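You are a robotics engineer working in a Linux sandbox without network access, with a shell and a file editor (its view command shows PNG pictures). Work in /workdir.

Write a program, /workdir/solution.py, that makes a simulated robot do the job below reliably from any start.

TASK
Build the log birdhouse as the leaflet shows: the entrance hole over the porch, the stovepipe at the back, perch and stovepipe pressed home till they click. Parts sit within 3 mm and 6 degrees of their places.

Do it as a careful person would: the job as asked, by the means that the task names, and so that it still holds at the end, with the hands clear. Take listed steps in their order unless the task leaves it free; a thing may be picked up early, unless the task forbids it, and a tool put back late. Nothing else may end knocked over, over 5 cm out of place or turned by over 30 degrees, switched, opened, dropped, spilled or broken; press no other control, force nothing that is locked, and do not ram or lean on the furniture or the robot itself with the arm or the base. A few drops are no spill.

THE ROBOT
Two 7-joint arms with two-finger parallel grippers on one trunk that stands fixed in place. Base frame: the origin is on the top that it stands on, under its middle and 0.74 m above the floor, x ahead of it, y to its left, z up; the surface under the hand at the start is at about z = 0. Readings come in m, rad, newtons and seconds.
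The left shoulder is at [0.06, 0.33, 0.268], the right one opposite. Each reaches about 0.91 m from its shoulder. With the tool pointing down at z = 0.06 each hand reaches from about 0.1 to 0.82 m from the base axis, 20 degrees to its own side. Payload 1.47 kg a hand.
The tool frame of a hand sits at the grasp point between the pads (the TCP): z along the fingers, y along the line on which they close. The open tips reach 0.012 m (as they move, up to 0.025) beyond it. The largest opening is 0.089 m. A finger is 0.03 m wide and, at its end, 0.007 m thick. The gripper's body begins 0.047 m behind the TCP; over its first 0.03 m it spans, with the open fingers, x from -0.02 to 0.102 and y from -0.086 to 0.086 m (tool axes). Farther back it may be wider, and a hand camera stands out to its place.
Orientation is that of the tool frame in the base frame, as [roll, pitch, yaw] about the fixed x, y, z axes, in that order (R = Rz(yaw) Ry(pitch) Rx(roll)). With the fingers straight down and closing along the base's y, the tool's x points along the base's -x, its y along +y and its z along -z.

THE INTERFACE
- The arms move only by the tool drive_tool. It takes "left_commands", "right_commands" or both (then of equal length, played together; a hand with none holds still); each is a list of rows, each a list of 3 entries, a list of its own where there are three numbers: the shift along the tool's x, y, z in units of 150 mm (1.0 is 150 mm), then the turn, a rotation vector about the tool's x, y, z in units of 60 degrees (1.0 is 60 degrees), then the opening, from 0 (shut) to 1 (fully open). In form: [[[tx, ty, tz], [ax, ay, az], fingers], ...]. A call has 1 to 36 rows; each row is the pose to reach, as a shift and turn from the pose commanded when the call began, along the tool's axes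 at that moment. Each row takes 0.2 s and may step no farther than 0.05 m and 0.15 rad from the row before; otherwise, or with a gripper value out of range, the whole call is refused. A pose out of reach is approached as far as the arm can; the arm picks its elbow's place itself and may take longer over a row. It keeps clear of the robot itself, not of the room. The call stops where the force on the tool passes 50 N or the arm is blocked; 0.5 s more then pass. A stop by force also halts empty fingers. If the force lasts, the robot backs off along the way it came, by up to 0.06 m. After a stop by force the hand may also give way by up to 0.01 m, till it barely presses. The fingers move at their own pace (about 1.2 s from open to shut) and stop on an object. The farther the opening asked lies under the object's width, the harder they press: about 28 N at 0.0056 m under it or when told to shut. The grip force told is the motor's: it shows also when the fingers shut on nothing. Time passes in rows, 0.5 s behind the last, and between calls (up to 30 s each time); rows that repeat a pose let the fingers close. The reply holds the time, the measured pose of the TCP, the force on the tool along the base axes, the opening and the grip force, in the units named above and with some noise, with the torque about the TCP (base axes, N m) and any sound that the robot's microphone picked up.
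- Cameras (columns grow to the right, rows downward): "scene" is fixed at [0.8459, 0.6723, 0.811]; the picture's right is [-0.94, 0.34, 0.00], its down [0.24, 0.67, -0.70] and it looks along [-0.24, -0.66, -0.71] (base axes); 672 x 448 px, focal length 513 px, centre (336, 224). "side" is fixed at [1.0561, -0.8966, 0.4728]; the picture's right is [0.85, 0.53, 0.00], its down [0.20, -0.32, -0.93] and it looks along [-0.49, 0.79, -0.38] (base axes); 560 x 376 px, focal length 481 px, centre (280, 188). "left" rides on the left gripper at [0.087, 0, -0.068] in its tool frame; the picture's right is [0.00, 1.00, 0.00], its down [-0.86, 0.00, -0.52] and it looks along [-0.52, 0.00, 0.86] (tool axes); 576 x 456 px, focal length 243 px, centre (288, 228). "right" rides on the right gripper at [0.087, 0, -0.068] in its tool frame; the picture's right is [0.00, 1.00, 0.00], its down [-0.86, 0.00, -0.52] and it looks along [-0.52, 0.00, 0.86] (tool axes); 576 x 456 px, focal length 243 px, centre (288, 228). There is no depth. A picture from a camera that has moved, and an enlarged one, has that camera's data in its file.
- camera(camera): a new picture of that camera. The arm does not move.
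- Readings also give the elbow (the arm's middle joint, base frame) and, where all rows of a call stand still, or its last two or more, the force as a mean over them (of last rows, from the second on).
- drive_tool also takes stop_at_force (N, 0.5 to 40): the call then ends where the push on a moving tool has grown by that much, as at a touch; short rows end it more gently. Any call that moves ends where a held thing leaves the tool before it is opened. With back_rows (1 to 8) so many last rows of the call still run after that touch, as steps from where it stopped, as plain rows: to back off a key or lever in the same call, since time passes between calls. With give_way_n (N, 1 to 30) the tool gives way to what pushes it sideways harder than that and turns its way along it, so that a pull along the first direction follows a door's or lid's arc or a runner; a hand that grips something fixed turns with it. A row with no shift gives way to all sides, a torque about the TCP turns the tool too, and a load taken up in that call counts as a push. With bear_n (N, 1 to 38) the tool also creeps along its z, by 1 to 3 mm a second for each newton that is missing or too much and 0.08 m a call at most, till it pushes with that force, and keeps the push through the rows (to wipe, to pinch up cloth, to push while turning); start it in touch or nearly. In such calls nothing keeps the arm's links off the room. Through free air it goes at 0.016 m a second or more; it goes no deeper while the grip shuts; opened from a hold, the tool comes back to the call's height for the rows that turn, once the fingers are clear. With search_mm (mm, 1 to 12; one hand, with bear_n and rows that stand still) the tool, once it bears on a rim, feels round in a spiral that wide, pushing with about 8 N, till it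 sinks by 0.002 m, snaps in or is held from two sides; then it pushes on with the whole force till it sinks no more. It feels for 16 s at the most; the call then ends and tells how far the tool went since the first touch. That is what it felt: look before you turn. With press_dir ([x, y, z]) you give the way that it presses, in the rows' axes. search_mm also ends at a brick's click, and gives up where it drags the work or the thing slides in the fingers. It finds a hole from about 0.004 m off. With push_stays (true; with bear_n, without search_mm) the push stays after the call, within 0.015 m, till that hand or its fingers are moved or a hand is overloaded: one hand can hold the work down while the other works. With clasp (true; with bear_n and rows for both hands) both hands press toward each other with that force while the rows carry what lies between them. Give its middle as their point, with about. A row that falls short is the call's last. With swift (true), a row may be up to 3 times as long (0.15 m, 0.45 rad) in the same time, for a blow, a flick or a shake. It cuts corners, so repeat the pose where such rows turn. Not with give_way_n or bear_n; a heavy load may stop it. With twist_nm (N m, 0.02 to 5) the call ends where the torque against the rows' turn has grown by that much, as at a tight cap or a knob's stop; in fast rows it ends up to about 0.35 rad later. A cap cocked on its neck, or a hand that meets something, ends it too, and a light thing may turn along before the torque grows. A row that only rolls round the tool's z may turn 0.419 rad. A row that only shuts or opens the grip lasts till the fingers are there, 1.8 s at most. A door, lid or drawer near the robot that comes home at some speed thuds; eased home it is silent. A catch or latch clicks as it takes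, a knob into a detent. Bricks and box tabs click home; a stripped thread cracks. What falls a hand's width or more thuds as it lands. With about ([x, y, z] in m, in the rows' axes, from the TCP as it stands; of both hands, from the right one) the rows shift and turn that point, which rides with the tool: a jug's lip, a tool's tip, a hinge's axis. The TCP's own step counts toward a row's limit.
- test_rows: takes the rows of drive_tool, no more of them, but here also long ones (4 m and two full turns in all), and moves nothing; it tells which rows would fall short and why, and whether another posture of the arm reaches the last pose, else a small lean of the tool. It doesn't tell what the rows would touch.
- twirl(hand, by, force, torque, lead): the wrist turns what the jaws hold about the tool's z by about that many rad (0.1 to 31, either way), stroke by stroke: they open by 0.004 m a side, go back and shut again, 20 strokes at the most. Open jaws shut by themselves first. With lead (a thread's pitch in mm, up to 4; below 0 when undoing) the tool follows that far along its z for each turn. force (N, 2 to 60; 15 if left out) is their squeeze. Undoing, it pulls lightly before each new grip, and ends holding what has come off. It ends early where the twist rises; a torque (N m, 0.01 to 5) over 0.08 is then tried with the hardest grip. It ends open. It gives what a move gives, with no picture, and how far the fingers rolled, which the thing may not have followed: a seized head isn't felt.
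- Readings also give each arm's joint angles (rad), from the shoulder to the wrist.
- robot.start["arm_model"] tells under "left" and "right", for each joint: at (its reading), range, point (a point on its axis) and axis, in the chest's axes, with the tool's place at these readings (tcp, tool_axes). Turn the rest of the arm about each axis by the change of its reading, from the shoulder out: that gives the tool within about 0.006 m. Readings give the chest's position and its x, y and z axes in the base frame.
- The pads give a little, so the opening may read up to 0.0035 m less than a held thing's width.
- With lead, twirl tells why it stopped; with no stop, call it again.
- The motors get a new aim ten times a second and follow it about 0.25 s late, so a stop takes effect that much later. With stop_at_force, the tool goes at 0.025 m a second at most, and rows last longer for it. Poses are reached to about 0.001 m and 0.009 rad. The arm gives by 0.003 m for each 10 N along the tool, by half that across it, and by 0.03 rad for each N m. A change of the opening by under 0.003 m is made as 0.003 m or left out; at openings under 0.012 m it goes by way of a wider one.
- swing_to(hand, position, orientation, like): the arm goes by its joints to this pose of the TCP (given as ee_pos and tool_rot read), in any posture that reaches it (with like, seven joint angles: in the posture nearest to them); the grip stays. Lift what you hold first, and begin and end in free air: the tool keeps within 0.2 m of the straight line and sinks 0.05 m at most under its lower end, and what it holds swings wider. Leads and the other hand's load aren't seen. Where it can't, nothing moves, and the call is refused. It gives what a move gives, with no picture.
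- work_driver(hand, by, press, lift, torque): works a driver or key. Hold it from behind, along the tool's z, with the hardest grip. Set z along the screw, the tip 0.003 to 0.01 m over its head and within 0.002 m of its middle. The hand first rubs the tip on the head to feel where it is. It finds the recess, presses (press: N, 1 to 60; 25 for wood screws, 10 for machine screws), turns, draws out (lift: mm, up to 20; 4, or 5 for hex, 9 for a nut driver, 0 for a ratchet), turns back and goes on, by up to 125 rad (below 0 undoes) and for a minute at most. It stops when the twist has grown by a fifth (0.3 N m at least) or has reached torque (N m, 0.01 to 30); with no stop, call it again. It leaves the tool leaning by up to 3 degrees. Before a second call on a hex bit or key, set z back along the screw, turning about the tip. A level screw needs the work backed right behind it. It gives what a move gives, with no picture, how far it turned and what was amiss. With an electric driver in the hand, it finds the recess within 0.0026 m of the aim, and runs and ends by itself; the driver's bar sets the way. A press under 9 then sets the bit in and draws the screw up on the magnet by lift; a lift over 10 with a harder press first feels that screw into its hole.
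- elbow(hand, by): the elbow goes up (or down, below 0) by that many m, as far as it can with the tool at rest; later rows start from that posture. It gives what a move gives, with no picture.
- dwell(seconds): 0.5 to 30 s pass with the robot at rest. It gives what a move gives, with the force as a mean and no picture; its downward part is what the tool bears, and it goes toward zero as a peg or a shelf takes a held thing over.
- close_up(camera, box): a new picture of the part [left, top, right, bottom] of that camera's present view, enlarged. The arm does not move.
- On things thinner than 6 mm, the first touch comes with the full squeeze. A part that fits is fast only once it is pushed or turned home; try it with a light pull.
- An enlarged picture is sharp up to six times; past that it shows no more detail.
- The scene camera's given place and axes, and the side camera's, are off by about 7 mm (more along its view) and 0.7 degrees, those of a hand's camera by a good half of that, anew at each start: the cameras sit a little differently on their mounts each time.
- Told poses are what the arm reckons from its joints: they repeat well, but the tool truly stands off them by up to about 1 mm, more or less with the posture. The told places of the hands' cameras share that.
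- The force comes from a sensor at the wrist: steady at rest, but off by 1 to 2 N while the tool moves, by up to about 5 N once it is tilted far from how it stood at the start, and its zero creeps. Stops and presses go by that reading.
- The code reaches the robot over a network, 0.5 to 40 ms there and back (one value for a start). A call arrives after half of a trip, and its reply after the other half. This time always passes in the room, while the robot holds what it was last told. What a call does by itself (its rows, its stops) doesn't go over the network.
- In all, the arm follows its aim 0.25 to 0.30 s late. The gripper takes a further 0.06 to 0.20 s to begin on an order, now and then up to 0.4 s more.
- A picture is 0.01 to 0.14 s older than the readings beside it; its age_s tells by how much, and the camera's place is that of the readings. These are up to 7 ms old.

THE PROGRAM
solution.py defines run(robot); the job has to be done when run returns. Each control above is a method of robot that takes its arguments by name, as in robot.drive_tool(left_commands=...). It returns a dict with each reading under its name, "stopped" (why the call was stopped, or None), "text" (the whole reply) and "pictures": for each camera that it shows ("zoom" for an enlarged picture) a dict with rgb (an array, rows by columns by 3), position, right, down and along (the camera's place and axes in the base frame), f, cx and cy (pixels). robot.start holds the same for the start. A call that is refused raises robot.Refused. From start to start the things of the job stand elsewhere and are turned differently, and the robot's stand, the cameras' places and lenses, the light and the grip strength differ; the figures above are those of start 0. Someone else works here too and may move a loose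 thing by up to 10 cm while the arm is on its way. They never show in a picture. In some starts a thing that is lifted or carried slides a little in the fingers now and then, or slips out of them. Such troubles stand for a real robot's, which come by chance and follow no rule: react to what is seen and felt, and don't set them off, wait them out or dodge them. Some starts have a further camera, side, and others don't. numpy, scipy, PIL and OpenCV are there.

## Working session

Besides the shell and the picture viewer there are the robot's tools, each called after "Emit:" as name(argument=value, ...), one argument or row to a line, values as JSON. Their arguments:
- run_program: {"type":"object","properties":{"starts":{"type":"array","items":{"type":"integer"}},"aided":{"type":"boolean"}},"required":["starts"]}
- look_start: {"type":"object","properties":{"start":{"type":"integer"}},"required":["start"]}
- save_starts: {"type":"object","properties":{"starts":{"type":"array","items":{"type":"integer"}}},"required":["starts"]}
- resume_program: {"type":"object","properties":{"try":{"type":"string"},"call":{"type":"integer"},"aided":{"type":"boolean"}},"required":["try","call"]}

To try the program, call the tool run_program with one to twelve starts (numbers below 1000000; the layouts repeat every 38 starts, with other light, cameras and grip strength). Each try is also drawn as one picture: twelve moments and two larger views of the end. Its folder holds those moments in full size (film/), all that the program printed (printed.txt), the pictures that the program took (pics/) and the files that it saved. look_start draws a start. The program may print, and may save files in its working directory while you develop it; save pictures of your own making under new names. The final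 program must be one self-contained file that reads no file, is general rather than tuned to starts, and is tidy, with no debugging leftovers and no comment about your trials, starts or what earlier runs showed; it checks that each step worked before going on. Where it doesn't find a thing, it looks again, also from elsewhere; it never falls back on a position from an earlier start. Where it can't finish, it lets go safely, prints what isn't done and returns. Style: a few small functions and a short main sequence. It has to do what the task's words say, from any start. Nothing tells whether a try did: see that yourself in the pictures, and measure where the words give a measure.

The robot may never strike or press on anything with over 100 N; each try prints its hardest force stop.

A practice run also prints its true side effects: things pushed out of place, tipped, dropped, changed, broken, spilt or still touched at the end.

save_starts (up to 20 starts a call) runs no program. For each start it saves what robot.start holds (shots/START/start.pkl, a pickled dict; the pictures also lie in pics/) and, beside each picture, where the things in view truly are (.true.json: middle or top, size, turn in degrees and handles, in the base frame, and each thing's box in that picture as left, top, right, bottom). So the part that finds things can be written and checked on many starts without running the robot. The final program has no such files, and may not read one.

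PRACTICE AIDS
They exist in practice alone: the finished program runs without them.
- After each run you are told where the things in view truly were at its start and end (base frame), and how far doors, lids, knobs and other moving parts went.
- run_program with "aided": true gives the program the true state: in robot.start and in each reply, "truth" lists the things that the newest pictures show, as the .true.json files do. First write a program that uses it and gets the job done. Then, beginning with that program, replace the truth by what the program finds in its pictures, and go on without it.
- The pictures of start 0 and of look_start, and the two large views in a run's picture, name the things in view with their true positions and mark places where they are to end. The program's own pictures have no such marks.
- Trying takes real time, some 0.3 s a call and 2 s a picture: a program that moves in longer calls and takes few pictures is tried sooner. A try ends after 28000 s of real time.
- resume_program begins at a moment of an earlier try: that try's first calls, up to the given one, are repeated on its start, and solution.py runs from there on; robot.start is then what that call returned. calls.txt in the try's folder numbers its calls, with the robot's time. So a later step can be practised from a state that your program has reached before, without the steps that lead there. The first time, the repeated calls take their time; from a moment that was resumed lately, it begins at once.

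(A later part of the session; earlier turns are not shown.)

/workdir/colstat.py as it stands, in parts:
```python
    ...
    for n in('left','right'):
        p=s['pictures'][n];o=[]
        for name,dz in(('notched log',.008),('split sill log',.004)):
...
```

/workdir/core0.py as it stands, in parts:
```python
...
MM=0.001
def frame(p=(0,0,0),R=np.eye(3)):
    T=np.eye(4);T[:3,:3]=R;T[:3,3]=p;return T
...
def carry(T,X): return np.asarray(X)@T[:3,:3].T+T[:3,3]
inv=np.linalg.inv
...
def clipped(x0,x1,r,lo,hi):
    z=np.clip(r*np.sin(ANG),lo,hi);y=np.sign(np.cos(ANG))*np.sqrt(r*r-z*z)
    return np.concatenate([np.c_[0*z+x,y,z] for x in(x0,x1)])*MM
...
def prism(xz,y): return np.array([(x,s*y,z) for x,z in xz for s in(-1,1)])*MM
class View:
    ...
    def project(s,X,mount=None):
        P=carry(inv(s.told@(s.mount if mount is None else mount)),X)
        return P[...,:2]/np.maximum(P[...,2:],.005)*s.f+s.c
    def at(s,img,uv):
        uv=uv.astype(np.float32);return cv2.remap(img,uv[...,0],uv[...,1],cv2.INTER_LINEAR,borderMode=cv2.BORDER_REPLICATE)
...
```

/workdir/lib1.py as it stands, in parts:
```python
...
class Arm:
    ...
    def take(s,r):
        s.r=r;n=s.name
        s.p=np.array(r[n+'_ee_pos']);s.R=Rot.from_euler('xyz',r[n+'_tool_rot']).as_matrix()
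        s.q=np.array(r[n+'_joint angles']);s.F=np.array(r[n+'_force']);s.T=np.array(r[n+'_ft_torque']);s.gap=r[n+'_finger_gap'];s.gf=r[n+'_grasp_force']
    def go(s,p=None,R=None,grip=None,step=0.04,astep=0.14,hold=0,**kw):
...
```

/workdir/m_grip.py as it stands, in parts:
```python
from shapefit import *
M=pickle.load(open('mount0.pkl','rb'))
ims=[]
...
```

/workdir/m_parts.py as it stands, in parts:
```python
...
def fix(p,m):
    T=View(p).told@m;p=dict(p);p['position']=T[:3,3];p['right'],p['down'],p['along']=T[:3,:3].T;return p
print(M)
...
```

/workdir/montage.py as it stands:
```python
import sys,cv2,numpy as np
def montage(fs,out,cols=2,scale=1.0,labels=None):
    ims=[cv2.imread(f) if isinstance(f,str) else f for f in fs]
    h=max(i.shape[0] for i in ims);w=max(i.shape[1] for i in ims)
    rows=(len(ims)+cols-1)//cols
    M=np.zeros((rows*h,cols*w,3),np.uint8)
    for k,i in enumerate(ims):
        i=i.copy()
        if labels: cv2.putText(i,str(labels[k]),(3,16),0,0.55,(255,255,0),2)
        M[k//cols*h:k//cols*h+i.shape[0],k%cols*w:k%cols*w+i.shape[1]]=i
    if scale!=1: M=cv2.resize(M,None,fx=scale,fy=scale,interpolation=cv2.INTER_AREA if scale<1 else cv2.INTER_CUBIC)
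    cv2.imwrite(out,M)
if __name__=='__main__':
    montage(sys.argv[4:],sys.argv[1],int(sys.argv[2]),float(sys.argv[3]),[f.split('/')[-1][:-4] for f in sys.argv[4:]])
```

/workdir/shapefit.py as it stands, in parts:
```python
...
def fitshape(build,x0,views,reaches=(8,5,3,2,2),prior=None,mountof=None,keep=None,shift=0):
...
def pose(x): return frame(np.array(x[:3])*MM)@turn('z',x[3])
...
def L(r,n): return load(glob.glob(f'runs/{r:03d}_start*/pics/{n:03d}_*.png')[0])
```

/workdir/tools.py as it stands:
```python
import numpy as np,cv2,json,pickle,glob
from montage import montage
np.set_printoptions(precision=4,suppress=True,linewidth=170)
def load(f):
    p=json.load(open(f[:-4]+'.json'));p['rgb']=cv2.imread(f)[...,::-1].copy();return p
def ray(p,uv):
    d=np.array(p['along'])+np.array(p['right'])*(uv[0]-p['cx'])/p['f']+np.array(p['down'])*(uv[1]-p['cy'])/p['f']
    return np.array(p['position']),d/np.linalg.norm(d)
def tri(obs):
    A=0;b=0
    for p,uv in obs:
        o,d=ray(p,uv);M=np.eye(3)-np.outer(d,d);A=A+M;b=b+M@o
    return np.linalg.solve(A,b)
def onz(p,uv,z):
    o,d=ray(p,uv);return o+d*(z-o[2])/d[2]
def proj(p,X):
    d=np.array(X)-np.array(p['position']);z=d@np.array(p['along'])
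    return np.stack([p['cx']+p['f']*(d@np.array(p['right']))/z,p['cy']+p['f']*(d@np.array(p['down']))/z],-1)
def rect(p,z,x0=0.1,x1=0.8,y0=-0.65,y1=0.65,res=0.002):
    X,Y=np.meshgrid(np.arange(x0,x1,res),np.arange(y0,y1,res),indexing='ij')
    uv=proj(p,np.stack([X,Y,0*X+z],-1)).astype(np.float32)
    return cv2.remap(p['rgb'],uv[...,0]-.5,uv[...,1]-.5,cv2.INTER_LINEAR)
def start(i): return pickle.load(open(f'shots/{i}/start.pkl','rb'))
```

View /workdir/v/a.png

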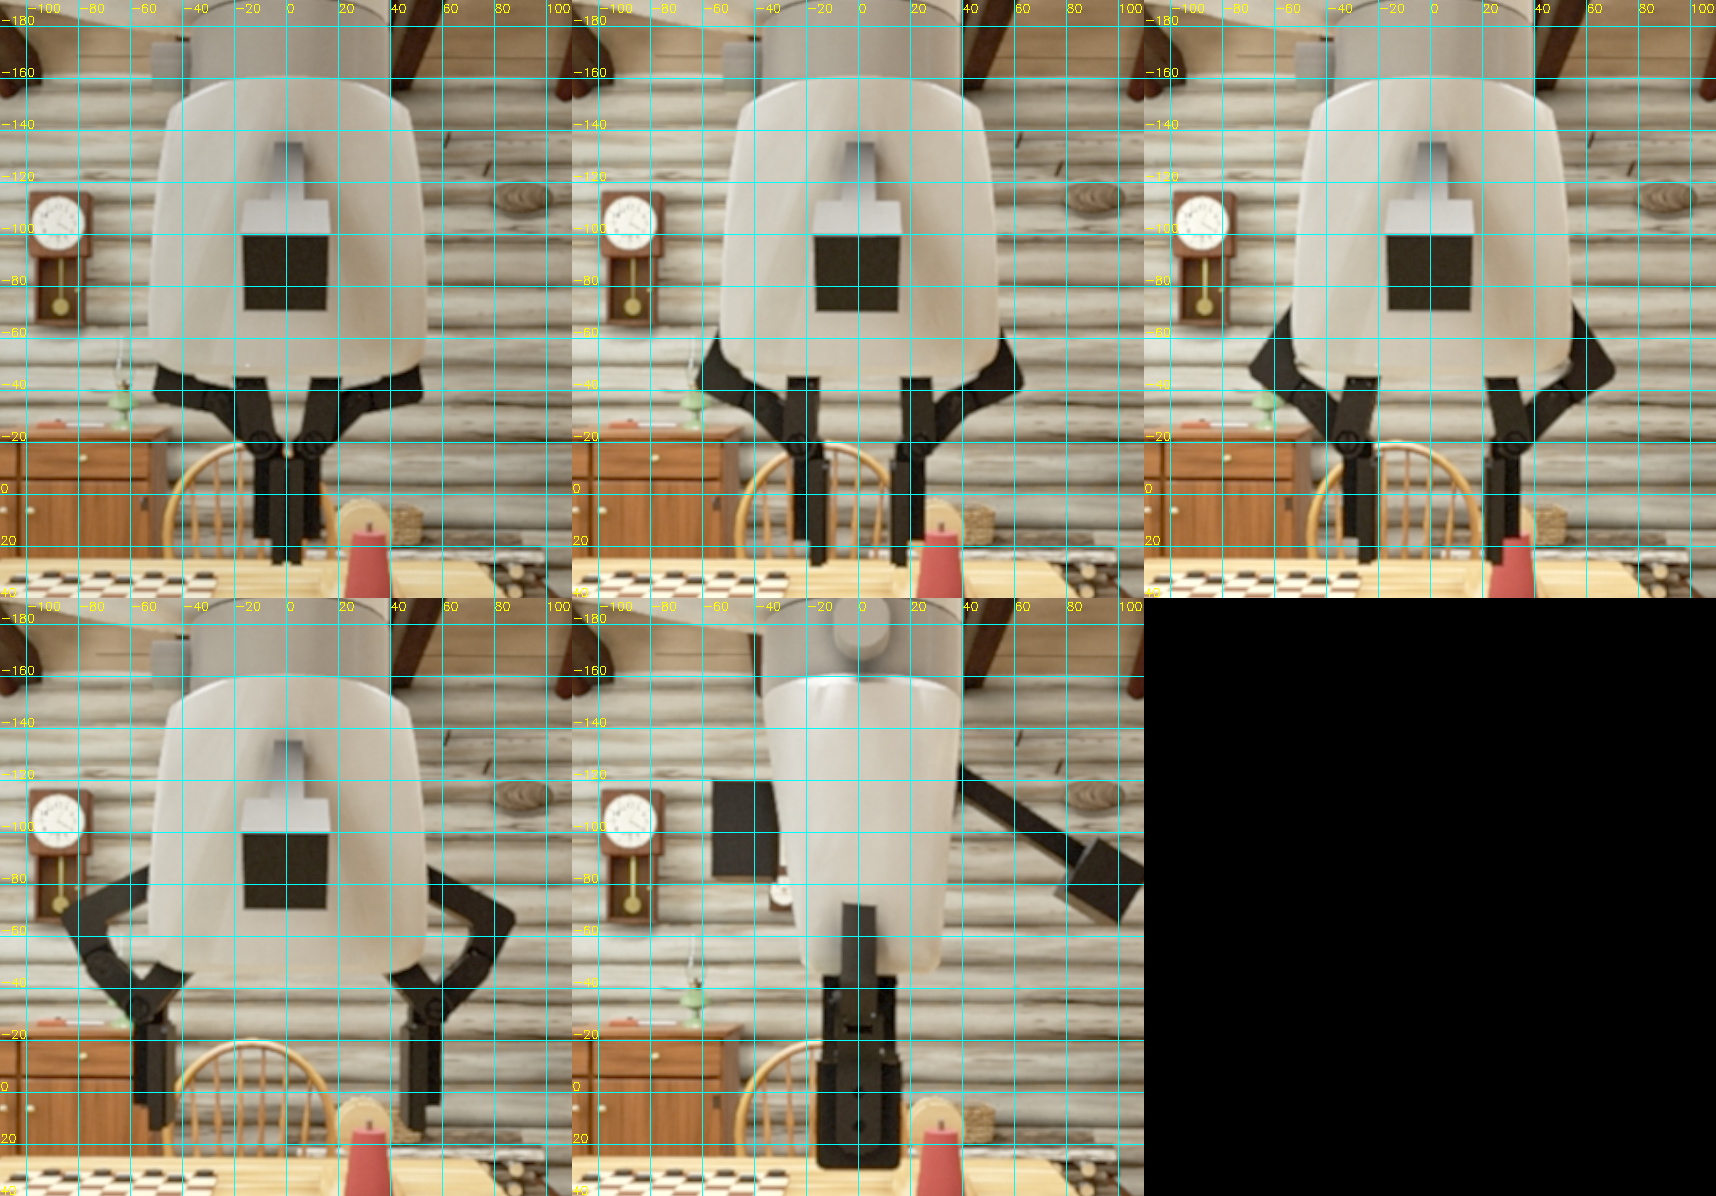

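```bash
cd /workdir; cat > m3.py <<'E'
from shapefit import *
M=pickle.load(open('mount0.pkl','rb'))
E=[View(L(9,i),M['left']) for i in (86,93,101,109,116,124)]
def gable(x): return [(clipped(-70,70,11,-10.5,9.8),'any'),(prism([(-70,9.8),(-70,10.85),(0,68.7),(70,10.85),(70,9.8)],4.9),'any2')],pose(x)
x=fitshape(gable,np.r_[409,77,18,-159.],E,(10,7,5,3,2))
ims=[]
for v in (E[3],E[4]):
    k=4;Z,X=np.meshgrid(np.arange(80,-15,-1/k),np.arange(-75,75,1/k),indexing='ij')
    im=v.at(v.rgb,v.project(carry(pose(x),np.stack([X,0*X-4.9,Z],-1)*MM)))[...,::-1].astype(np.uint8).copy()
    for z in range(0,80,10): cv2.line(im,(0,(80-z)*k),(999,(80-z)*k),(255,255,0),1);cv2.putText(im,str(z),(0,(80-z)*k-2),0,.4,(0,255,255))
    for a in range(-70,80,10): cv2.line(im,((a+75)*k,0),((a+75)*k,999),(255,255,0),1)
    ims.append(im)
montage(ims,'v/a.png',2)
for i in range(0,20,2):
    s=start(i)
    for n in('left','right'):
        T=frame(s[n+'_ee_pos'],Rotation.from_euler('xyz',s[n+'_tool_rot']).as_matrix());p=s['pictures'][n]
        C=inv(T)@View(p).told;print(i,n,(C[:3,3]*1000).round(1),C[:3,2].round(4),C[:3,0].round(4),round(p['f'],1),p['cx'],p['cy'],s[n+'_finger_gap'],np.array(s[n+'_ee_pos']))
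E
python3 m3.py
```

```text
n 936 med 0.449 x [ 407.94   77.93   18.21 -159.24]
0 left [ 86.8  -0.6 -66. ] [-0.5166  0.0009  0.8562] [ 0.     1.    -0.001] 243.1 288.0 228.0 0.0887 [0.4446 0.1277 0.2576]
0 right [ 86.2   0.6 -66.6] [-0.5164  0.0023  0.8564] [-0.0004  1.     -0.0029] 243.1 288.0 228.0 0.0887 [ 0.3729 -0.2736  0.3024]
2 left [ 85.7  -0.1 -66. ] [-0.5174  0.001   0.8557] [ 0.001   1.     -0.0006] 243.1 288.0 228.0 0.0887 [0.3774 0.101  0.3192]
2 right [ 86.8   0.4 -66.6] [-0.5176  0.0016  0.8556] [ 0.0015  1.     -0.001 ] 243.1 288.0 228.0 0.0887 [ 0.369  -0.2795  0.3438]
4 left [ 88.6   0.3 -65.4] [-0.5178 -0.0021  0.8555] [-0.0014  1.      0.0016] 243.1 288.0 228.0 0.0887 [0.3747 0.114  0.3265]
4 right [ 86.5  -0.6 -66.6] [-0.5167 -0.0018  0.8562] [-0.0006  1.      0.0017] 243.1 288.0 228.0 0.0887 [ 0.4013 -0.2309  0.2837]
6 left [ 85.8  -0.2 -66.1] [-0.518   0.0004  0.8554] [-0.0013  1.     -0.0013] 243.1 288.0 228.0 0.0888 [0.3759 0.1079 0.3465]
6 right [ 86.8   0.6 -66.3] [-0.5193 -0.0002  0.8546] [-0.0009  1.     -0.0003] 243.1 288.0 228.0 0.0888 [ 0.4797 -0.2667  0.2515]
8 left [ 86.3  -0.9 -66.2] [-0.5163  0.0016  0.8564] [ 0.0015  1.     -0.0009] 243.1 288.0 228.0 0.0888 [0.418  0.199  0.2596]
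8 right [ 86.1   0.3 -66.9] [-0.5165  0.0003  0.8563] [ 0.0004  1.     -0.0001] 243.1 288.0 228.0 0.0888 [ 0.3739 -0.1164  0.295 ]
10 left [ 86.    0.2 -66.7] [-0.5174 -0.0023  0.8558] [-0.0005  1.      0.0024] 243.1 288.0 228.0 0.0888 [0.3832 0.0813 0.2885]
10 right [ 87.1   0.4 -66.9] [-0.5172 -0.0013  0.8559] [-0.0014  1.      0.0007] 243.1 288.0 228.0 0.0888 [ 0.4079 -0.2191  0.2825]
12 left [ 87.1  -0.5 -66.5] [-0.518   0.0017  0.8554] [ 0.0003  1.     -0.0018] 243.1 288.0 228.0 0.0888 [0.4352 0.1572 0.3009]
12 right [ 86.1  -0.2 -66.8] [-0.5172  0.0006  0.8559] [-0.0008  1.     -0.0012] 243.1 288.0 228.0 0.0888 [ 0.5497 -0.3301  0.2163]
14 left [ 87.    0.3 -66.3] [-0.5169  0.0025  0.8561] [ 0.0011  1.     -0.0022] 243.1 288.0 228.0 0.0887 [0.4892 0.093  0.3138]
14 right [ 86.6  -0.5 -66.8] [-0.5181  0.0012  0.8553] [ 0.0006  1.     -0.001 ] 243.1 288.0 228.0 0.0887 [ 0.4211 -0.2513  0.3127]
16 left [ 86.4  -0.8 -66.3] [-0.5162 -0.0003  0.8565] [-0.0004  1.      0.0001] 243.1 288.0 228.0 0.0888 [0.3488 0.1786 0.3382]
16 right [ 85.9   0.2 -66.6] [-0.517 -0.     0.856] [-0.0003  1.     -0.0001] 243.1 288.0 228.0 0.0888 [ 0.3726 -0.1206  0.3396]
18 left [ 85.9   0.6 -66.1] [-0.5185  0.0003  0.8551] [0.0011 1.     0.0003] 243.1 288.0 228.0 0.0888 [0.3861 0.0664 0.2992]
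18 right [ 87.5   0.  -66.1] [-0.5177  0.0011  0.8556] [ 0.0003  1.     -0.0012] 243.1 288.0 228.0 0.0888 [ 0.3954 -0.2402  0.2769]
```

View /workdir/v/a.png

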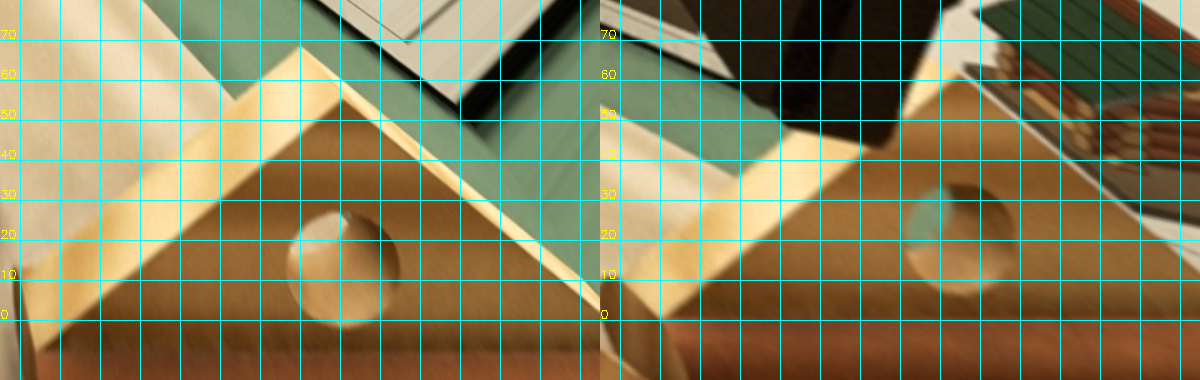

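```bash
cd /workdir; cat > src/a_geom.py <<'E'
"""Builds the log birdhouse with two arms, guided by the cameras on their hands.

Lengths are in mm and angles in degrees (joint angles in rad); poses are 4 x 4 matrices.
"""
import functools
import itertools

import cv2
import numpy as np
from numpy.linalg import inv, norm
from scipy.spatial import ConvexHull
from scipy.spatial.transform import Rotation


class Trouble(Exception):
    """A step did not go as it should have."""


# ---------------------------------------------------------------- poses

def frame(position=(0, 0, 0), rotation=np.eye(3)):
    pose = np.eye(4)
    pose[:3, :3], pose[:3, 3] = rotation, position
    return pose


def shift(x=0, y=0, z=0):
    return frame((x, y, z))


def twist(six):
    """The pose made of three shifts and a rotation vector."""
    return frame(six[:3], Rotation.from_rotvec(six[3:], degrees=True).as_matrix())


def untwist(pose):
    return np.r_[pose[:3, 3], Rotation.from_matrix(pose[:3, :3]).as_rotvec(degrees=True)]


def turn(axis, angle):
    return twist(np.eye(6)[3 + 'xyz'.index(axis)] * angle)


def carry(pose, points):
    """The points in the outer frame; the pose may be a stack of poses."""
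    return points @ np.swapaxes(pose[..., :3, :3], -1, -2) + pose[..., None, :3, 3]


def apart(first, second):
    """Distance and angle between two poses."""
    step = untwist(inv(first) @ second)
    return norm(step[:3]), norm(step[3:])


def ramp(value, low, high):
    return np.clip((value - low) / (high - low), 0, 1)


DOWN = turn('x', 180)


# ---------------------------------------------------------------- shapes
# A shape is a list of convex solids, each given by its corners and its colour.

CIRCLE = np.linspace(0, 2 * np.pi, 36, endpoint=False)


def lathe(*profile):
    """A solid round the x axis, from pairs of x and radius."""
    return np.array([(x, r * np.cos(a), r * np.sin(a)) for x, r in profile for a in CIRCLE])


def post(x, y, *profile):
    """A solid round an upright axis, from pairs of z and radius."""
    return lathe(*profile)[:, [1, 2, 0]] + (x, y, 0)


def box(xs, ys, zs):
    return np.array(list(itertools.product(xs, ys, zs)), float)


def bar(xs, section):
    """A solid along x, from the y and z of its section's corners."""
    return np.array([(x, y, z) for x in xs for y, z in section], float)


def billet(xs, low, high):
    """A length of round log, sawn flat at two heights."""
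    z = np.clip(11 * np.sin(CIRCLE), low, high)
    return bar(xs, np.c_[np.sign(np.cos(CIRCLE)) * np.sqrt(121 - z * z), z])


def notched(colour, low):
    floor = max(low, -5.25)
    return ([(billet((-70, 70), floor, 5.25), colour)]
            + [(billet(xs, low, 10.5), colour) for xs in ((-70, -59.7), (-36.3, 36.3), (59.7, 70))]
            + [(post(x, 0, (5.25, 3.7)), 'hole') for x in (-PIN, PIN)])


def fingertip(gap):
    """How far the fingertips reach beyond the TCP."""
    return np.sqrt(55 ** 2 - (gap / 2 - 9) ** 2) - 30.1


def pads(gap):
    tip = fingertip(gap)
    arc = [(11 + 4 * np.sin(a), tip - 4 + 4 * np.cos(a)) for a in CIRCLE[:10:3]] + [(15, tip - 39)]
    return [(np.array([(s * x, side * y, z) for x, z in arc for s in (-1, 1) for y in (gap / 2, gap / 2 + 6.5)]),
             'black') for side in (-1, 1)]


def hand(gap):
    tip, y = fingertip(gap), gap / 2
    knuckle = (52 + 0.41 * gap, -36 - 0.35 * gap)
    finger = [bar((-11, 11), [(y + 2, tip - 10), (y + 13, tip - 10), (y + 32, tip - 58), (y + 2, tip - 58)]),
              bar((-15, 15), [(y + 1, tip - 39), (y + 17, tip - 39), (27, -60), (12, -60)]),
              bar((-8, 8), [(y + 20, tip - 50), knuckle, (50, -85), (y + 20, -60)])]
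    body = [np.r_[box((-20, 28), (-50, 50), [-47]), box((-38, 38), (-48, 48), [-150])],
            box((-45, 45), (-45, 45), (-290, -150)), box((-57, -30), (-20, 20), (-122, -84)),
            np.r_[box((76, 106), (-12, 12), (-96, -64)), box([38], (-6, 6), (-126, -112))]]
    return pads(gap) + [(solid, 'black') for solid in finger + [f * (1, -1, 1) for f in finger] + body]


PIN, PORCH, PEG, RIDGE = 48, 100, -55, 89
BOARD = -11.5
SHAPES = {
    'base': [(post(PORCH, 0, (0, 4.1)), 'hole')]
            + [(post(x, y, (0, 2.7), (78, 2.7), (81, 1.8)), 'bark') for x in (-PIN, PIN) for y in (-PIN, PIN)],
    'sill': notched('pale', 0),
    'log': notched('bark', -10.5),
    'gable': [(billet((-70, 70), -10.5, 9.8), 'bark'),
              (bar((-4.9, 4.9), [(-70, 9.8), (-70, 10.9), (0, 68.7), (70, 10.9), (70, 9.8)])[:, [1, 0, 2]], 'plank')],
    'roof': [(bar((-78, 78), [(s * 83.2, 3.4), (s * 79.8, -0.7), (0, 69.6), (0, 76.5)]), 'green') for s in (-1, 1)]
            + [(bar((-81.8, 81.8), [(s * y, z) for s in (-1, 1) for y, z in ((8, 68.5), (8, 86), (5, RIDGE))]), 'bark'),
               (post(PEG, 0, (RIDGE, 3.2), (RIDGE + 8, 2.6)), 'peg')],
    'perch': [(lathe((-9.7, 3), (-7.3, 4), (0, 4)), 'bark'), (lathe((0, 7.9), (6, 7.1)), 'bark'),
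              (lathe((0, 7.1), (62, 7.1)), 'bark'), (lathe((61.5, 7.5), (65, 11), (69.3, 11), (70.8, 8.7)), 'bark')],
    'stovepipe': [(lathe((0, 8), (9, 8)), 'steel'), (lathe((9, 7.5), (27.6, 7.5)), 'steel'),
                  (lathe((27.6, 11.6), (28.7, 11.6), (36.2, 0.4)), 'steel')],
}
ENTRANCE = [(lathe((y, 14))[:, [1, 0, 2]] + (0, 0, 26.3), 'rim') for y in (-4.9, 4.9)]


def skin(shape, spacing):
    """Points spread over the surface of a shape."""
    points = []
    for corners, colour in shape:
        if colour == 'hole':
            continue
        low, high = corners.min(0), corners.max(0)
        step = max(spacing, (high - low).min() / 10)
        axes = [np.linspace(a, b, int((b - a) / step) + 2) for a, b in zip(low, high)]
        grid = np.stack(np.meshgrid(*axes), -1).reshape(-1, 3)
        planes = ConvexHull(corners).equations
        depth = (grid @ planes[:, :3].T + planes[:, 3]).max(1)
        points += [corners, grid[(depth < step / 4) & (depth > -step * 0.9)]]
    return np.concatenate(points)


@functools.cache
def part_skin(kind):
    return skin(SHAPES[kind], 1.4)


@functools.cache
def hand_skin(gap):
    return skin(hand(gap), 3)


class Part:
    def __init__(self, kind, pose):
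        self.kind, self.pose, self.shape = kind, pose, SHAPES[kind]
        self.name, self.placed = kind, False
E
cat > src/b_view.py <<'E'


# ---------------------------------------------------------------- fitting shapes to pictures

LENS = np.array([[0, -0.8557, -0.5174, 86.6], [1, 0, 0, 0], [0, -0.5174, 0.8557, -66.4], [0, 0, 0, 1]])


class View:
    """A picture from a hand's camera, with the pose that the tool had."""

    def __init__(self, picture, arm):
        axes = Rotation.from_matrix(np.transpose([picture[k] for k in ('right', 'down', 'along')]))
        self.told = frame(np.multiply(picture['position'], 1000), axes.as_matrix()) @ inv(LENS)
        self.arm, self.gap = arm, arm.gap
        self.rgb = picture['rgb'].astype(np.float32)
        self.size = np.array(self.rgb.shape[1::-1])
        self.focus, self.centre = picture['f'], np.array([picture['cx'], picture['cy']]) - 0.5
        self.cover([])

    @property
    def tool(self):
        return shift(*self.arm.offset) @ self.told

    @property
    def camera(self):
        return self.tool @ self.arm.lens

    def project(self, points, camera=None):
        seen = carry(inv(self.camera if camera is None else camera), points)
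        return seen[..., :2] / np.maximum(seen[..., 2:], 5) * self.focus + self.centre

    def cover(self, parts):
        """Notes for each pixel how near the fingers or one of the given parts stand in front of it."""
        self.nearest = np.full(self.size[::-1], 1e4, np.float32)
        solids = [carry(part.pose, corners) for part in parts for corners, _ in part.shape]
        solids = [(norm(s.mean(0) - self.camera[:3, 3]), s) for s in solids]
        solids += [(0, carry(self.tool, corners)) for corners, _ in hand(self.gap)[:8]]
        for distance, corners in sorted(solids, key=lambda s: -s[0]):
            rim = cv2.convexHull(self.project(corners).clip(-3e4, 3e4).astype(np.int32))
            cv2.fillConvexPoly(self.nearest, rim, distance)
        self.nearest = cv2.erode(self.nearest, np.ones((5, 5)))

    def shows(self, points, slack=12):
        return pixels(self.nearest, self.project(points)) > norm(points - self.camera[:3, 3], axis=-1) - slack


def pixels(image, places):
    """The image's values at these places, and zero outside it."""
    places = places.astype(np.float32)
    values = cv2.remap(image, np.atleast_2d(places[..., 0]), np.atleast_2d(places[..., 1]), cv2.INTER_LINEAR)
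    return values.reshape(places.shape[:-1] + image.shape[2:])


def outline(view, shape, pose, step=4):
    """For each solid: its colour, points on its visible outline, their pixels and the outward normals there."""
    eye = carry(inv(pose), view.camera[None, :3, 3])[0]
    rims, found = [], []
    for corners, colour in shape:
        if colour == 'hole' and eye[2] - corners[0, 2] < 0.6 * norm(eye - corners[0]):
            continue
        places = view.project(carry(pose, corners))
        order = cv2.convexHull(places.astype(np.float32), returnPoints=False).ravel()
        order = np.r_[order, order[0]]
        sides = np.diff(places[order], axis=0)
        lengths = norm(sides, axis=1) + 1e-9
        normals = sides[:, ::-1] * (1, -1) / lengths[:, None]
        rims.append((colour, corners[order], lengths, normals, (places[order[1:]] * normals).sum(1)))
    for index, (colour, corners, lengths, normals, _) in enumerate(rims):
        ends = np.r_[0, np.cumsum(lengths)]
        stations = np.linspace(0, ends[-1], int(np.clip(ends[-1] / step, 12, 250)), endpoint=False) + 1e-3
        points = np.transpose([np.interp(stations, ends, corners[:, k]) for k in range(3)])
        places = view.project(carry(pose, points))
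        outward = normals[np.minimum(np.searchsorted(ends, stations), len(normals)) - 1]
        keep = ((places > 5) & (places < view.size - 6)).all(1)
        if colour != 'black':
            keep &= view.shows(carry(pose, points))
        for other, (its_colour, _, _, its_normals, bounds) in enumerate(rims):
            if other > index or (other < index and its_colour == colour):
                margin = 0.7 if other > index else -0.1
                keep &= ((places + outward * margin) @ its_normals.T - bounds).max(1) > (0 if other > index else 0.1)
        if keep.any():
            found.append((colour, points[keep], places[keep], outward[keep]))
    return found


# How a colour stands out from what lies behind it, as weights on the logarithms of red, green and blue.
CONTRAST = {'bark': (1, -1, 0), 'hole': (0, -0.3, 0), 'black': (0, -0.3, 0), 'pale': (0.5, 0.15, -0.5)}


def edges(view, colour, places, normals, reach):
    """How far along each normal the likeliest edge lies, and how strong it is."""
    steps = np.arange(-reach - 1.25, reach + 1.3, 0.5)
    rgb = pixels(view.rgb, places[:, None] + normals[:, None] * steps[:, None])
    drop = np.log(rgb[:, :-3] + 20) - np.log(rgb[:, 3:] + 20)
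    strength = norm(rgb[:, :-3] - rgb[:, 3:], axis=2)
    likely = norm(drop, axis=2)
    if colour in CONTRAST:
        likely = np.minimum(likely, 0.25 * likely + 4 * np.maximum(drop @ CONTRAST[colour], 0))
    offsets = (steps[3:] + steps[:-3]) / 2
    peaks = (strength[:, 1:-1] >= strength[:, :-2]) & (strength[:, 1:-1] >= strength[:, 2:])
    merit = likely[:, 1:-1] * peaks * np.exp(-0.5 * (offsets[1:-1] / reach) ** 2)
    rows, best = np.arange(len(places)), merit.argmax(1) + 1
    before, peak, after = (strength[rows, best + k] for k in (-1, 0, 1))
    fine = np.clip((after - before) / (4 * np.maximum(2 * peak - before - after, 1e-3)), -0.25, 0.25)
    return offsets[best] + fine, likely[rows, best] * peaks[rows, best - 1]


def matches(view, shape, pose, reach):
    """Outline points, the edge pixels found for them, their normals and weights; None if nothing is in view."""
    found = []
    for colour, points, places, normals in outline(view, shape, pose):
        offset, strength = edges(view, colour, places, normals, reach)
        found.append((points, places + normals * offset[:, None], normals, ramp(strength, 0.06, 0.25)))
    return [np.concatenate(column) for column in zip(*found)] or None


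def settle(scene, spread, reaches):
    """Finds the parameters, near zero by their spread, for which the outlines lie on the pictures' edges.

    scene(parameters) lists the outlines as (view, camera pose, shape, pose).
    """
    spread = np.array(spread, float)
    values = np.zeros(len(spread))
    for reach in reaches:
        found = [matches(view, shape, pose @ inv(pose) @ view.camera @ inv(camera) @ pose, reach)
                 for view, camera, shape, pose in scene(values)]
        if not any(found):
            break
        weights = np.concatenate([match[3] for match in found if match])

        def misses(trial):
            return np.concatenate([((view.project(carry(pose, match[0]), camera) - match[1]) * match[2]).sum(1)
                                   for (view, camera, _, pose), match in zip(scene(trial), found) if match])

        miss = misses(values)
        slopes = np.transpose([misses(values + step) - miss for step in np.eye(len(values)) * 0.01]) / 0.01
        change = np.zeros(len(values))
        for scale in (1, 0.5, 0.3, 0.2):
            trust = weights / (1 + ((miss + slopes @ change) / (scale * reach)) ** 2) / reach ** 2
            change = -np.linalg.solve(slopes.T * trust @ slopes + np.diag(spread ** -2),
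                                      slopes.T * trust @ miss + values / spread ** 2)
        values = values + change
    return values


def align(shape, pose, views, spread, reaches=(6, 4, 3, 2, 1.5)):
    """The pose near the given one that the views show; the spread is along and about the shape's own axes."""
    return pose @ twist(settle(lambda six: [(v, v.camera, shape, pose @ twist(six)) for v in views], spread, reaches))


def support(shape, pose, views, least=40):
    """The share of the shape's visible outline that lies on edges."""
    marks = [ramp(strength, 0.05, 0.15) * (np.abs(offset) < 1.1)
             for view in views for colour, _, places, normals in outline(view, shape, pose)
             for offset, strength in [edges(view, colour, places, normals, 2)]]
    return sum(mark.sum() for mark in marks) / max(sum(map(len, marks)), least)
E
cat > src/c_arm.py <<'E'


# ---------------------------------------------------------------- the arms

class Arm:
    def __init__(self, robot, name):
        self.robot, self.name, self.side = robot, name, 1 if name == 'left' else -1
        model, chest = robot.start['arm_model'][name], np.multiply(robot.start['chest position'], 1000)
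        self.rest, self.axes = np.array(model['at']), np.array(model['axis'])
        self.axes /= norm(self.axes, axis=1)[:, None]
        self.pivots = np.multiply(model['point'], 1000) + chest
        self.rest_tool = frame(np.multiply(model['tcp'], 1000) + chest, np.transpose(model['tool_axes']))
        self.limits = np.transpose(model['range'])
        self.lens, self.offset = LENS, np.zeros(3)
        self.read(robot.start)
        self.aim, self.opening = self.tool, self.gap

    def read(self, reply):
        def reading(key):
            return np.array(reply[f'{self.name}_{key}'])
        rotation = Rotation.from_euler('xyz', reading('tool_rot')).as_matrix()
        self.tool = frame(reading('ee_pos') * 1000 + self.offset, rotation)
        self.joints, self.gap, self.force = reading('joint angles'), reading('finger_gap') * 1000, reading('force')
        self.reply = reply

    def chain(self, joints):
        """For rows of joint angles: the tool's pose, and the place and direction of each joint's axis."""
        pose, pivots, axes = np.tile(np.eye(4), (len(joints), 1, 1)), [], []
        for angles, pivot, axis in zip((joints - self.rest).T, self.pivots, self.axes):
            pivots.append(carry(pose, pivot[None])[:, 0])
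            axes.append(pose[:, :3, :3] @ axis)
            step = np.tile(np.eye(4), (len(joints), 1, 1))
            step[:, :3, :3] = Rotation.from_rotvec(angles[:, None] * axis).as_matrix()
            step[:, :3, 3] = pivot - step[:, :3, :3] @ pivot
            pose = pose @ step
        return pose @ self.rest_tool, np.stack(pivots, 1), np.stack(axes, 1)

    def postures(self, poses):
        """Elbow-up joint angles for each pose, and how strained they are (infinitely, where it is out of reach)."""
        out = poses[:, :2, 3] - self.pivots[0, :2]
        joints = np.tile([0, 0.2, 0, 1.7, 0, 1.25, 0], (len(poses), 1))
        joints[:, 0] = np.arctan2(out[:, 1], out[:, 0]) * np.sign(self.axes[0, 2])
        left_over = poses[:, :3, :3].transpose(0, 2, 1) @ self.chain(joints)[0][:, :3, :3]
        joints[:, 6] = -np.arctan2(left_over[:, 1, 0] - left_over[:, 0, 1], left_over[:, 0, 0] + left_over[:, 1, 1])
        joints[:, 6] *= np.sign(self.axes[6] @ self.rest_tool[:3, 2])
        for _ in range(14):
            tool, pivots, axes = self.chain(joints)
            error = np.c_[(poses[:, :3, 3] - tool[:, :3, 3]) / 300,
                          Rotation.from_matrix(poses[:, :3, :3] @ tool[:, :3, :3].transpose(0, 2, 1)).as_rotvec()]
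            rates = np.concatenate([np.cross(axes, tool[:, None, :3, 3] - pivots) / 300, axes], 2)
            rates[:, 2] = 0
            step = np.linalg.solve(rates @ rates.transpose(0, 2, 1) + 0.002 * np.eye(7), rates @ error[..., None])
            joints += step[..., 0].clip(-0.5, 0.5)
        joints[:, 6] = (joints[:, 6] + np.pi) % (2 * np.pi) - np.pi
        fine = (norm(error, axis=1) < 0.01) & ((joints > self.limits[0] + 0.15) & (joints < self.limits[1] - 0.15)).all(1)
        fine &= (joints[:, 1] < 0.86) & (joints[:, 3] > 0.7) & (joints[:, 5] > 0.3) & (np.abs(joints[:, 4]) < 2.2)
        strain = 2 * ramp(joints[:, 1], 0.6, 0.86) + ramp(joints[:, 5], 0.7, 0.3) + 0.1 * np.abs(joints[:, 6])
        return joints, np.where(fine, strain, np.inf)

    def drive(self, poses, opening=None, **options):
        """Plays the poses as rows. Returns whether the robot stopped before their end."""
        self.opening = self.opening if opening is None else opening
        fingers = float(np.clip((self.opening - 0.5) / 88.5, 0, 1))
        for first in range(0, len(poses), 20):
            steps = [untwist(inv(self.aim) @ pose) for pose in poses[first:first + 20]]
            rows = [[(step[:3] / 150).tolist(), (step[3:] / 60).tolist(), fingers] for step in steps]
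            self.read(self.robot.drive_tool(**{self.name + '_commands': rows}, **options))
            self.aim = poses[first:first + 20][-1]
            if self.reply['stopped'] or 'out of reach' in self.reply['text']:
                self.aim = self.tool
                return True
        return False

    def rows(self, start, goal, step=45):
        """Poses on the straight line to the goal."""
        six = untwist(inv(start) @ goal)
        count = int(max(norm(six[:3]) / step, norm(six[3:]) / 7.5)) + 1
        return [start @ twist(six * k / count) for k in range(1, count + 1)]

    def move(self, poses, opening=None, rest=0):
        """Goes through free air, then rests for some rows."""
        if self.drive(poses + poses[-1:] * rest, opening):
            raise Trouble(f'the {self.name} arm was stopped ({self.reply["stopped"] or "out of reach"})')

    def slide(self, goal, opening=None, rest=0):
        self.move(self.rows(self.aim, goal), opening, rest)

    def feel(self, goal, force=5, step=15):
        """Goes toward the goal till it touches something. Returns how far short of the goal it is."""
        self.drive(self.rows(self.aim, goal, step), stop_at_force=force)
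        return norm(goal[:3, 3] - self.tool[:3, 3])

    def grip(self, opening):
        self.drive([self.aim], opening)

    def turns(self, goal):
        """Orientations from here to the goal's, the way round that the joints allow."""
        joints, strain = self.postures(goal[None])
        if np.isinf(strain[0]):
            raise Trouble(f'the {self.name} arm cannot reach that far')
        fine = Rotation.from_matrix(self.chain(np.linspace(self.joints, joints[0], 30))[0][:, :3, :3])
        count = max((fine[1:] * fine[:-1].inv()).magnitude().max() * 29 / 0.12,
                    norm(goal[:2, 3] - self.aim[:2, 3]) / 35)
        return self.chain(np.linspace(self.joints, joints[0], int(count) + 2))[0]

    def swing(self, goal):
        """Goes to the goal by the joints, into the elbow-up posture."""
        like = self.postures(goal[None])[0][0]
        self.read(self.robot.swing_to(hand=self.name, position=((goal[:3, 3] - self.offset) / 1000).tolist(),
                                      orientation=Rotation.from_matrix(goal[:3, :3]).as_euler('xyz').tolist(),
                                      like=like.tolist()))
        self.aim = goal

    def picture(self):
        view = View(self.robot.camera(camera=self.name)['pictures'][self.name], self)
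        self.aim = view.tool
        return view

    def close_up(self, view, points):
        """An enlarged picture of the part of the view that holds the points."""
        places = view.project(points)
        half = view.size * np.clip(((np.ptp(places, axis=0) + 30) / view.size).max(), 0.25, 1) / 2
        middle = np.clip((places.min(0) + places.max(0)) / 2, half, view.size - half)
        corners = np.r_[middle - half, middle + half].astype(int).tolist()
        return View(self.robot.close_up(camera=self.name, box=corners)['pictures']['zoom'], self)


def viewpoint(target, distance, azimuth, elevation):
    """The tool's pose that puts its camera at this distance and bearing from the target."""
    sight = turn('y', -22) @ shift(z=-distance)
    return shift(*target) @ turn('z', azimuth) @ turn('y', 90 - elevation) @ DOWN @ turn('y', 22) @ sight @ turn('y', 22) @ shift(*-LENS[:3, 3])
E
cat > t_ik.py <<'E'
import pickle,time,glob
exec(open('src/a_geom.py').read()+open('src/b_view.py').read()+open('src/c_arm.py').read())
np.set_printoptions(precision=2,suppress=True,linewidth=170)
class Rb: start=pickle.load(open('shots/0/start.pkl','rb'))
for n in('left','right'):
    a=Arm(Rb,n)
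    P=np.array([shift(x,y*a.side,40)@turn('z',yaw)@DOWN for x,y,yaw in ((465,0,0),(465,0,90),(465,0,180),(465,0,270),(670,420,90),(700,250,90),(716,0,90),(634,0,90),(340,250,90),(400,450,0))])
    t=time.time();q,s=a.postures(P);print(time.time()-t);print(np.c_[q,s])
t=time.time();a.postures(np.tile(P,(100,1,1)));print(time.time()-t)
print(viewpoint((0,0,0),200,0,68),viewpoint((0,0,0),200,0,90)@LENS)
for k in SHAPES: t=time.time();print(k,len(part_skin(k)),time.time()-t)
print(len(hand_skin(30)))
E
python3 t_ik.py
```

```text
0.0066013336181640625
[[ 0.68  0.45  0.    2.03  0.    0.66  0.68  0.16]
 [ 0.68  0.45  0.    2.03  0.    0.66  2.25  0.32]
 [ 0.68  0.45  0.    2.03  0.    0.66 -2.46  0.34]
 [ 0.68  0.45  0.    2.03  0.    0.66 -0.89  0.18]
 [-0.15  0.72  0.    1.58  0.    0.85  1.42  1.03]
 [ 0.12  0.81  0.    1.41  0.    0.92  1.7   1.8 ]
 [ 0.47  1.43  0.    0.27  0.    1.42  2.04   inf]
 [ 0.52  0.88  0.    1.29  0.    0.98  2.09   inf]
 [ 0.28 -0.17  0.    2.88  0.    0.43  1.85  0.86]
 [-0.34  0.03  0.    2.65  0.    0.46 -0.34  0.63]]
0.005719900131225586
[[ 0.68  0.45  0.    2.03 -0.    0.66  0.68  0.16]
 [ 0.68  0.45  0.    2.03 -0.    0.66 -0.89  0.18]
 [ 0.68  0.45  0.    2.03 -0.    0.66 -2.46  0.34]
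 [ 0.68  0.45  0.    2.03 -0.    0.66  2.25  0.32]
 [-0.15  0.72  0.    1.58 -0.    0.85 -1.72  1.06]
 [ 0.12  0.81  0.    1.41 -0.    0.92 -1.45  1.78]
 [ 0.47  1.43  0.    0.27 -0.    1.42 -1.1    inf]
 [ 0.52  0.88  0.    1.29 -0.    0.98 -1.05   inf]
 [ 0.28 -0.17  0.    2.88 -0.    0.43 -1.29  0.8 ]
 [-0.34  0.03  0.    2.65 -0.    0.46 -0.34  0.63]]
0.08606982231140137
[[  1.     0.    -0.   -11.68]
 [  0.    -1.    -0.     0.  ]
 [  0.     0.    -1.   119.04]
 [  0.     0.     0.     1.  ]] [[  0.    -0.99  -0.16   0.  ]
 [ -1.     0.    -0.     0.  ]
 [  0.     0.16  -0.99 200.  ]
 [  0.     0.     0.     1.  ]]
base 4152 0.01295018196105957
sill 8366 0.01076197624206543
log 9102 0.015169620513916016
gable 13638 0.012693405151367188
roof 6228 0.0038154125213623047
perch 4224 0.006992816925048828
stovepipe 2310 0.003341197967529297
9970
```

```bash
cd /workdir; cat > t_ik2.py <<'E'
exec(open('t_ik.py').read().split("for n in")[0])
import json
a=Arm(Rb,'right')
for sh in (0,50):
  for lean in (0,10):
    P=np.array([shift(716,-sh,12)@turn('z',90)@turn('x',0)@turn('x',-lean*1)@turn('y',-p)@DOWN@shift(z=-25) for p in (0,10,20,30,40,50,60)])
    q,s=a.postures(P);print(sh,lean,P[0,:3,2],P[-1,:3,2],q[:,1],q[:,0],s)
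for i in range(20):
    d=json.load(open(f'shots/{i}/pics/000_scene.true.json'));d=d['things'] if isinstance(d,dict) else d
    print(i,[(t['centre'],t['yaw'],t['tilt'],t['foot_top_z']) for t in d if 'sill' in t['name']])
    print('     ',[(t['centre'],t['yaw'],t['tilt']) for t in d if 'notched' in t['name'] and (t['tilt'] or t['centre'][2]<.019 or t['centre'][0]>.68)])
E
python3 t_ik2.py
```

```text
0 0 [ 0. -0. -1.] [ 0.    0.87 -0.5 ] [1.44 1.19 1.09 1.06 1.06 1.09 1.15] [0.47 0.42 0.37 0.33 0.28 0.24 0.19] [inf inf inf inf inf inf inf]
0 10 [ 0.17 -0.   -0.98] [ 0.09  0.87 -0.49] [1.05 0.97 0.94 0.94 0.96 1.   1.07] [0.49 0.44 0.41 0.37 0.32 0.27 0.21] [inf inf inf inf inf inf inf]
50 0 [ 0. -0. -1.] [ 0.    0.87 -0.5 ] [1.16 1.06 1.01 1.   1.01 1.05 1.12] [0.4  0.35 0.3  0.26 0.21 0.16 0.11] [inf inf inf inf inf inf inf]
50 10 [ 0.17 -0.   -0.98] [ 0.09  0.87 -0.49] [0.95 0.89 0.88 0.88 0.91 0.96 1.04] [0.42 0.38 0.34 0.3  0.24 0.18 0.13] [inf inf inf inf inf inf inf]
0 [([0.715, 0.001, 0.011], -82.0, 18, [0.0, 0.023]), ([0.634, -0.05, 0.014], 90.0, 0, [0.009, 0.02])]
      [([0.701, -0.251, 0.02], 99.0, 0)]
1 [([0.704, 0.03, 0.014], 118.0, 0, [0.009, 0.02]), ([0.634, -0.05, 0.014], 90.0, 0, [0.009, 0.02])]
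      [([0.691, -0.232, 0.02], 73.0, 0), ([0.7, -0.417, 0.02], -82.0, 0)]
2 [([0.686, -0.05, 0.014], 90.0, 0, [0.009, 0.02]), ([0.634, -0.05, 0.014], 90.0, 0, [0.009, 0.02])]
      [([0.708, -0.417, 0.019], -113.0, 16)]
3 [([0.686, 0.05, 0.014], 90.0, 0, [0.009, 0.02]), ([0.634, 0.05, 0.014], 90.0, 0, [0.009, 0.02])]
      [([0.725, -0.337, 0.011], 92.0, 42), ([0.523, -0.424, 0.011], 0.0, 0)]
4 [([0.708, -0.012, 0.014], -67.0, 13, [0.0, 0.027]), ([0.634, -0.05, 0.014], 90.0, 0, [0.009, 0.02])]
      [([0.743, -0.491, 0.011], -92.0, 180)]
5 [([0.686, 0.05, 0.014], 90.0, 0, [0.009, 0.02]), ([0.634, 0.05, 0.014], 90.0, 0, [0.009, 0.02])]
      [([0.683, -0.114, 0.02], -93.0, 0)]
6 [([0.686, -0.05, 0.014], 90.0, 0, [0.009, 0.02]), ([0.634, -0.05, 0.014], 90.0, 0, [0.009, 0.02])]
      [([0.701, -0.255, 0.02], -114.0, 0), ([0.674, -0.505, 0.019], 70.0, 7)]
7 [([0.676, 0.101, 0.014], -96.0, 0, [0.009, 0.02]), ([0.634, 0.0, 0.014], 90.0, 0, [0.009, 0.02])]
      [([0.697, -0.159, 0.02], 75.0, 0)]
8 [([0.691, 0.02, 0.014], 92.0, 0, [0.009, 0.02]), ([0.634, 0.05, 0.014], 90.0, 0, [0.009, 0.02])]
      []
9 [([0.716, 0.053, 0.012], 77.0, 14, [0.0, 0.023]), ([0.634, -0.05, 0.014], 90.0, 0, [0.009, 0.02])]
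      []
10 [([0.686, -0.05, 0.014], 90.0, 0, [0.009, 0.02]), ([0.634, -0.05, 0.014], 90.0, 0, [0.009, 0.02])]
      [([0.696, -0.22, 0.02], 130.0, 0), ([0.694, -0.481, 0.02], -113.0, 0)]
11 [([0.698, -0.092, 0.014], 94.0, 0, [0.009, 0.02]), ([0.634, -0.05, 0.014], 90.0, 0, [0.009, 0.02])]
      [([0.338, -0.136, 0.011], 92.0, 0)]
12 [([0.695, 0.144, 0.014], 86.0, 0, [0.009, 0.02]), ([0.634, 0.05, 0.014], 90.0, 0, [0.009, 0.02])]
      [([0.681, -0.086, 0.02], 98.0, 0), ([0.724, -0.316, 0.011], 90.0, 42)]
13 [([0.686, -0.05, 0.014], 90.0, 0, [0.009, 0.02]), ([0.634, -0.05, 0.014], 90.0, 0, [0.009, 0.02])]
      []
14 [([0.686, -0.05, 0.014], 90.0, 0, [0.009, 0.02]), ([0.624, -0.07, 0.014], 93.0, 0, [0.009, 0.02])]
      [([0.337, -0.281, 0.011], -86.0, 0)]
15 [([0.686, 0.0, 0.014], 90.0, 0, [0.009, 0.02]), ([0.634, 0.0, 0.014], 90.0, 0, [0.009, 0.02])]
      [([0.349, -0.111, 0.011], -90.0, 0)]
16 [([0.686, 0.05, 0.014], 90.0, 0, [0.009, 0.02]), ([0.634, 0.05, 0.014], 90.0, 0, [0.009, 0.02])]
      [([0.738, -0.139, 0.011], 93.0, 180), ([0.69, -0.348, 0.02], 67.0, 0), ([0.337, -0.196, 0.011], -91.0, 0)]
17 [([0.686, -0.05, 0.014], 90.0, 0, [0.009, 0.02]), ([0.634, -0.05, 0.014], 90.0, 0, [0.009, 0.02])]
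      [([0.687, -0.211, 0.02], -69.0, 0)]
18 [([0.692, -0.116, 0.014], 74.0, 0, [0.009, 0.02]), ([0.634, -0.05, 0.014], 90.0, 0, [0.009, 0.02])]
      [([0.729, -0.314, 0.011], -87.0, 90), ([0.689, -0.511, 0.018], 63.0, 7)]
19 [([0.686, 0.0, 0.014], 90.0, 0, [0.009, 0.02]), ([0.634, -0.029, 0.014], 91.0, 0, [0.009, 0.02])]
      [([0.696, -0.459, 0.019], -80.0, 7)]
```

```bash
cd /workdir; ls runs/010_start0/pics/*.png | head -12; python3 montage.py v/a.png 2 1.3 runs/010_start0/pics/{007,011}_*.png shots/0/pics/000_side.png shots/3/pics/000_scene.png; grep -h "leant" -r runs/*/printed.txt | cut -c1-330
```

```text
runs/010_start0/pics/000_left.png
runs/010_start0/pics/000_right.png
runs/010_start0/pics/000_scene.png
runs/010_start0/pics/000_side.png
runs/010_start0/pics/006_right.png
runs/010_start0/pics/007_zoom.png
runs/010_start0/pics/010_right.png
runs/010_start0/pics/011_zoom.png
runs/010_start0/pics/017_left.png
runs/010_start0/pics/022_left.png
runs/010_start0/pics/026_left.png
runs/010_start0/pics/030_right.png
left t 9.6 to [0.735 0.15  0.14 ] err [ 0.2 -0.5  0.9] [-0.11 -0.21 -0.01] q [ 0.372  0.979 -0.251  0.834  0.216  1.346 -1.389] F [-0.2 -0.1  0.2] gap 0.0887 0.1 None ['the left upper arm leant on something, up to 21 N']
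left t 10.5 to [0.75 0.15 0.14] err [-5.9 -2.2  9.3] [-0.4  -1.01 -0.01] q [ 0.356  1.023 -0.246  0.735  0.216  1.384 -1.382] F [-0.6  0.1 -0.3] gap 0.0887 0.0 stopped in row 2 (left hand): the arm was blocked (upper arm on something outside); the commanded pose is now the measured one ['the left upper arm leant on something, up
left t 11.4 to [0.77 0.15 0.14] err [-22.5  -3.5  14.9] [-0.11 -0.57 -0.05] q [ 0.351  1.037 -0.244  0.693  0.216  1.398 -1.381] F [0.  0.3 0.6] gap 0.0887 0.1 stopped in row 2 (left hand): the arm was blocked (upper arm on something outside); the commanded pose is now the measured one ['the left upper arm leant on something, up
left t 12.9 to [0.6  0.15 0.2 ] err [-0.7  0.2 -0.1] [-0.   -0.11  0.  ] q [ 0.562  0.339 -0.278  1.705  0.103  1.08  -1.319] F [-0.3  0.1  0.2] gap 0.0887 0.0 None ['the left upper arm leant on something, up to 48 N', 'hardest press of base, trunk or arm so far', 'stops so far']
left t 18.8 to [0.6199 0.15   0.1577] err [-1.0875 -0.9    12.2083] [-0.08 -4.51  0.02] q [ 0.269  1.014 -0.026  0.651  0.143  1.925 -2.875] F [ 0.9 -0.9 -1. ] gap 0.0887 0.0 stopped in row 11 (left hand): the arm was blocked (upper arm on something outside); the commanded pose is now the measured one ['the left upper arm leant 
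the left upper arm leant on something, up to 53 N
left t 21.9 to [0.4 0.3 0.3] err [ 0.2  0.4 -0.7] [ 0.11 -0.03 -0.13] q [ 0.222 -0.473 -0.108  2.281 -0.052  1.33  -1.435] F [-0.3 -0.1  0.3] gap 0.0887 0.0 None ['the left upper arm leant on something, up to 48 N', 'hardest press of base, trunk or arm so far', 'stops so far']
left t 105.7 to [0.4869 0.4449 0.1961] err [-0.4523 -0.1484  0.4348] [ 0.02 -0.08  0.13] q [-0.611  0.021  0.161  2.131  0.44   1.147  1.08 ] F [0.2 0.6 1.1] gap 0.0887 0.1 None ['the left upper arm leant on something, up to 7 N']
```

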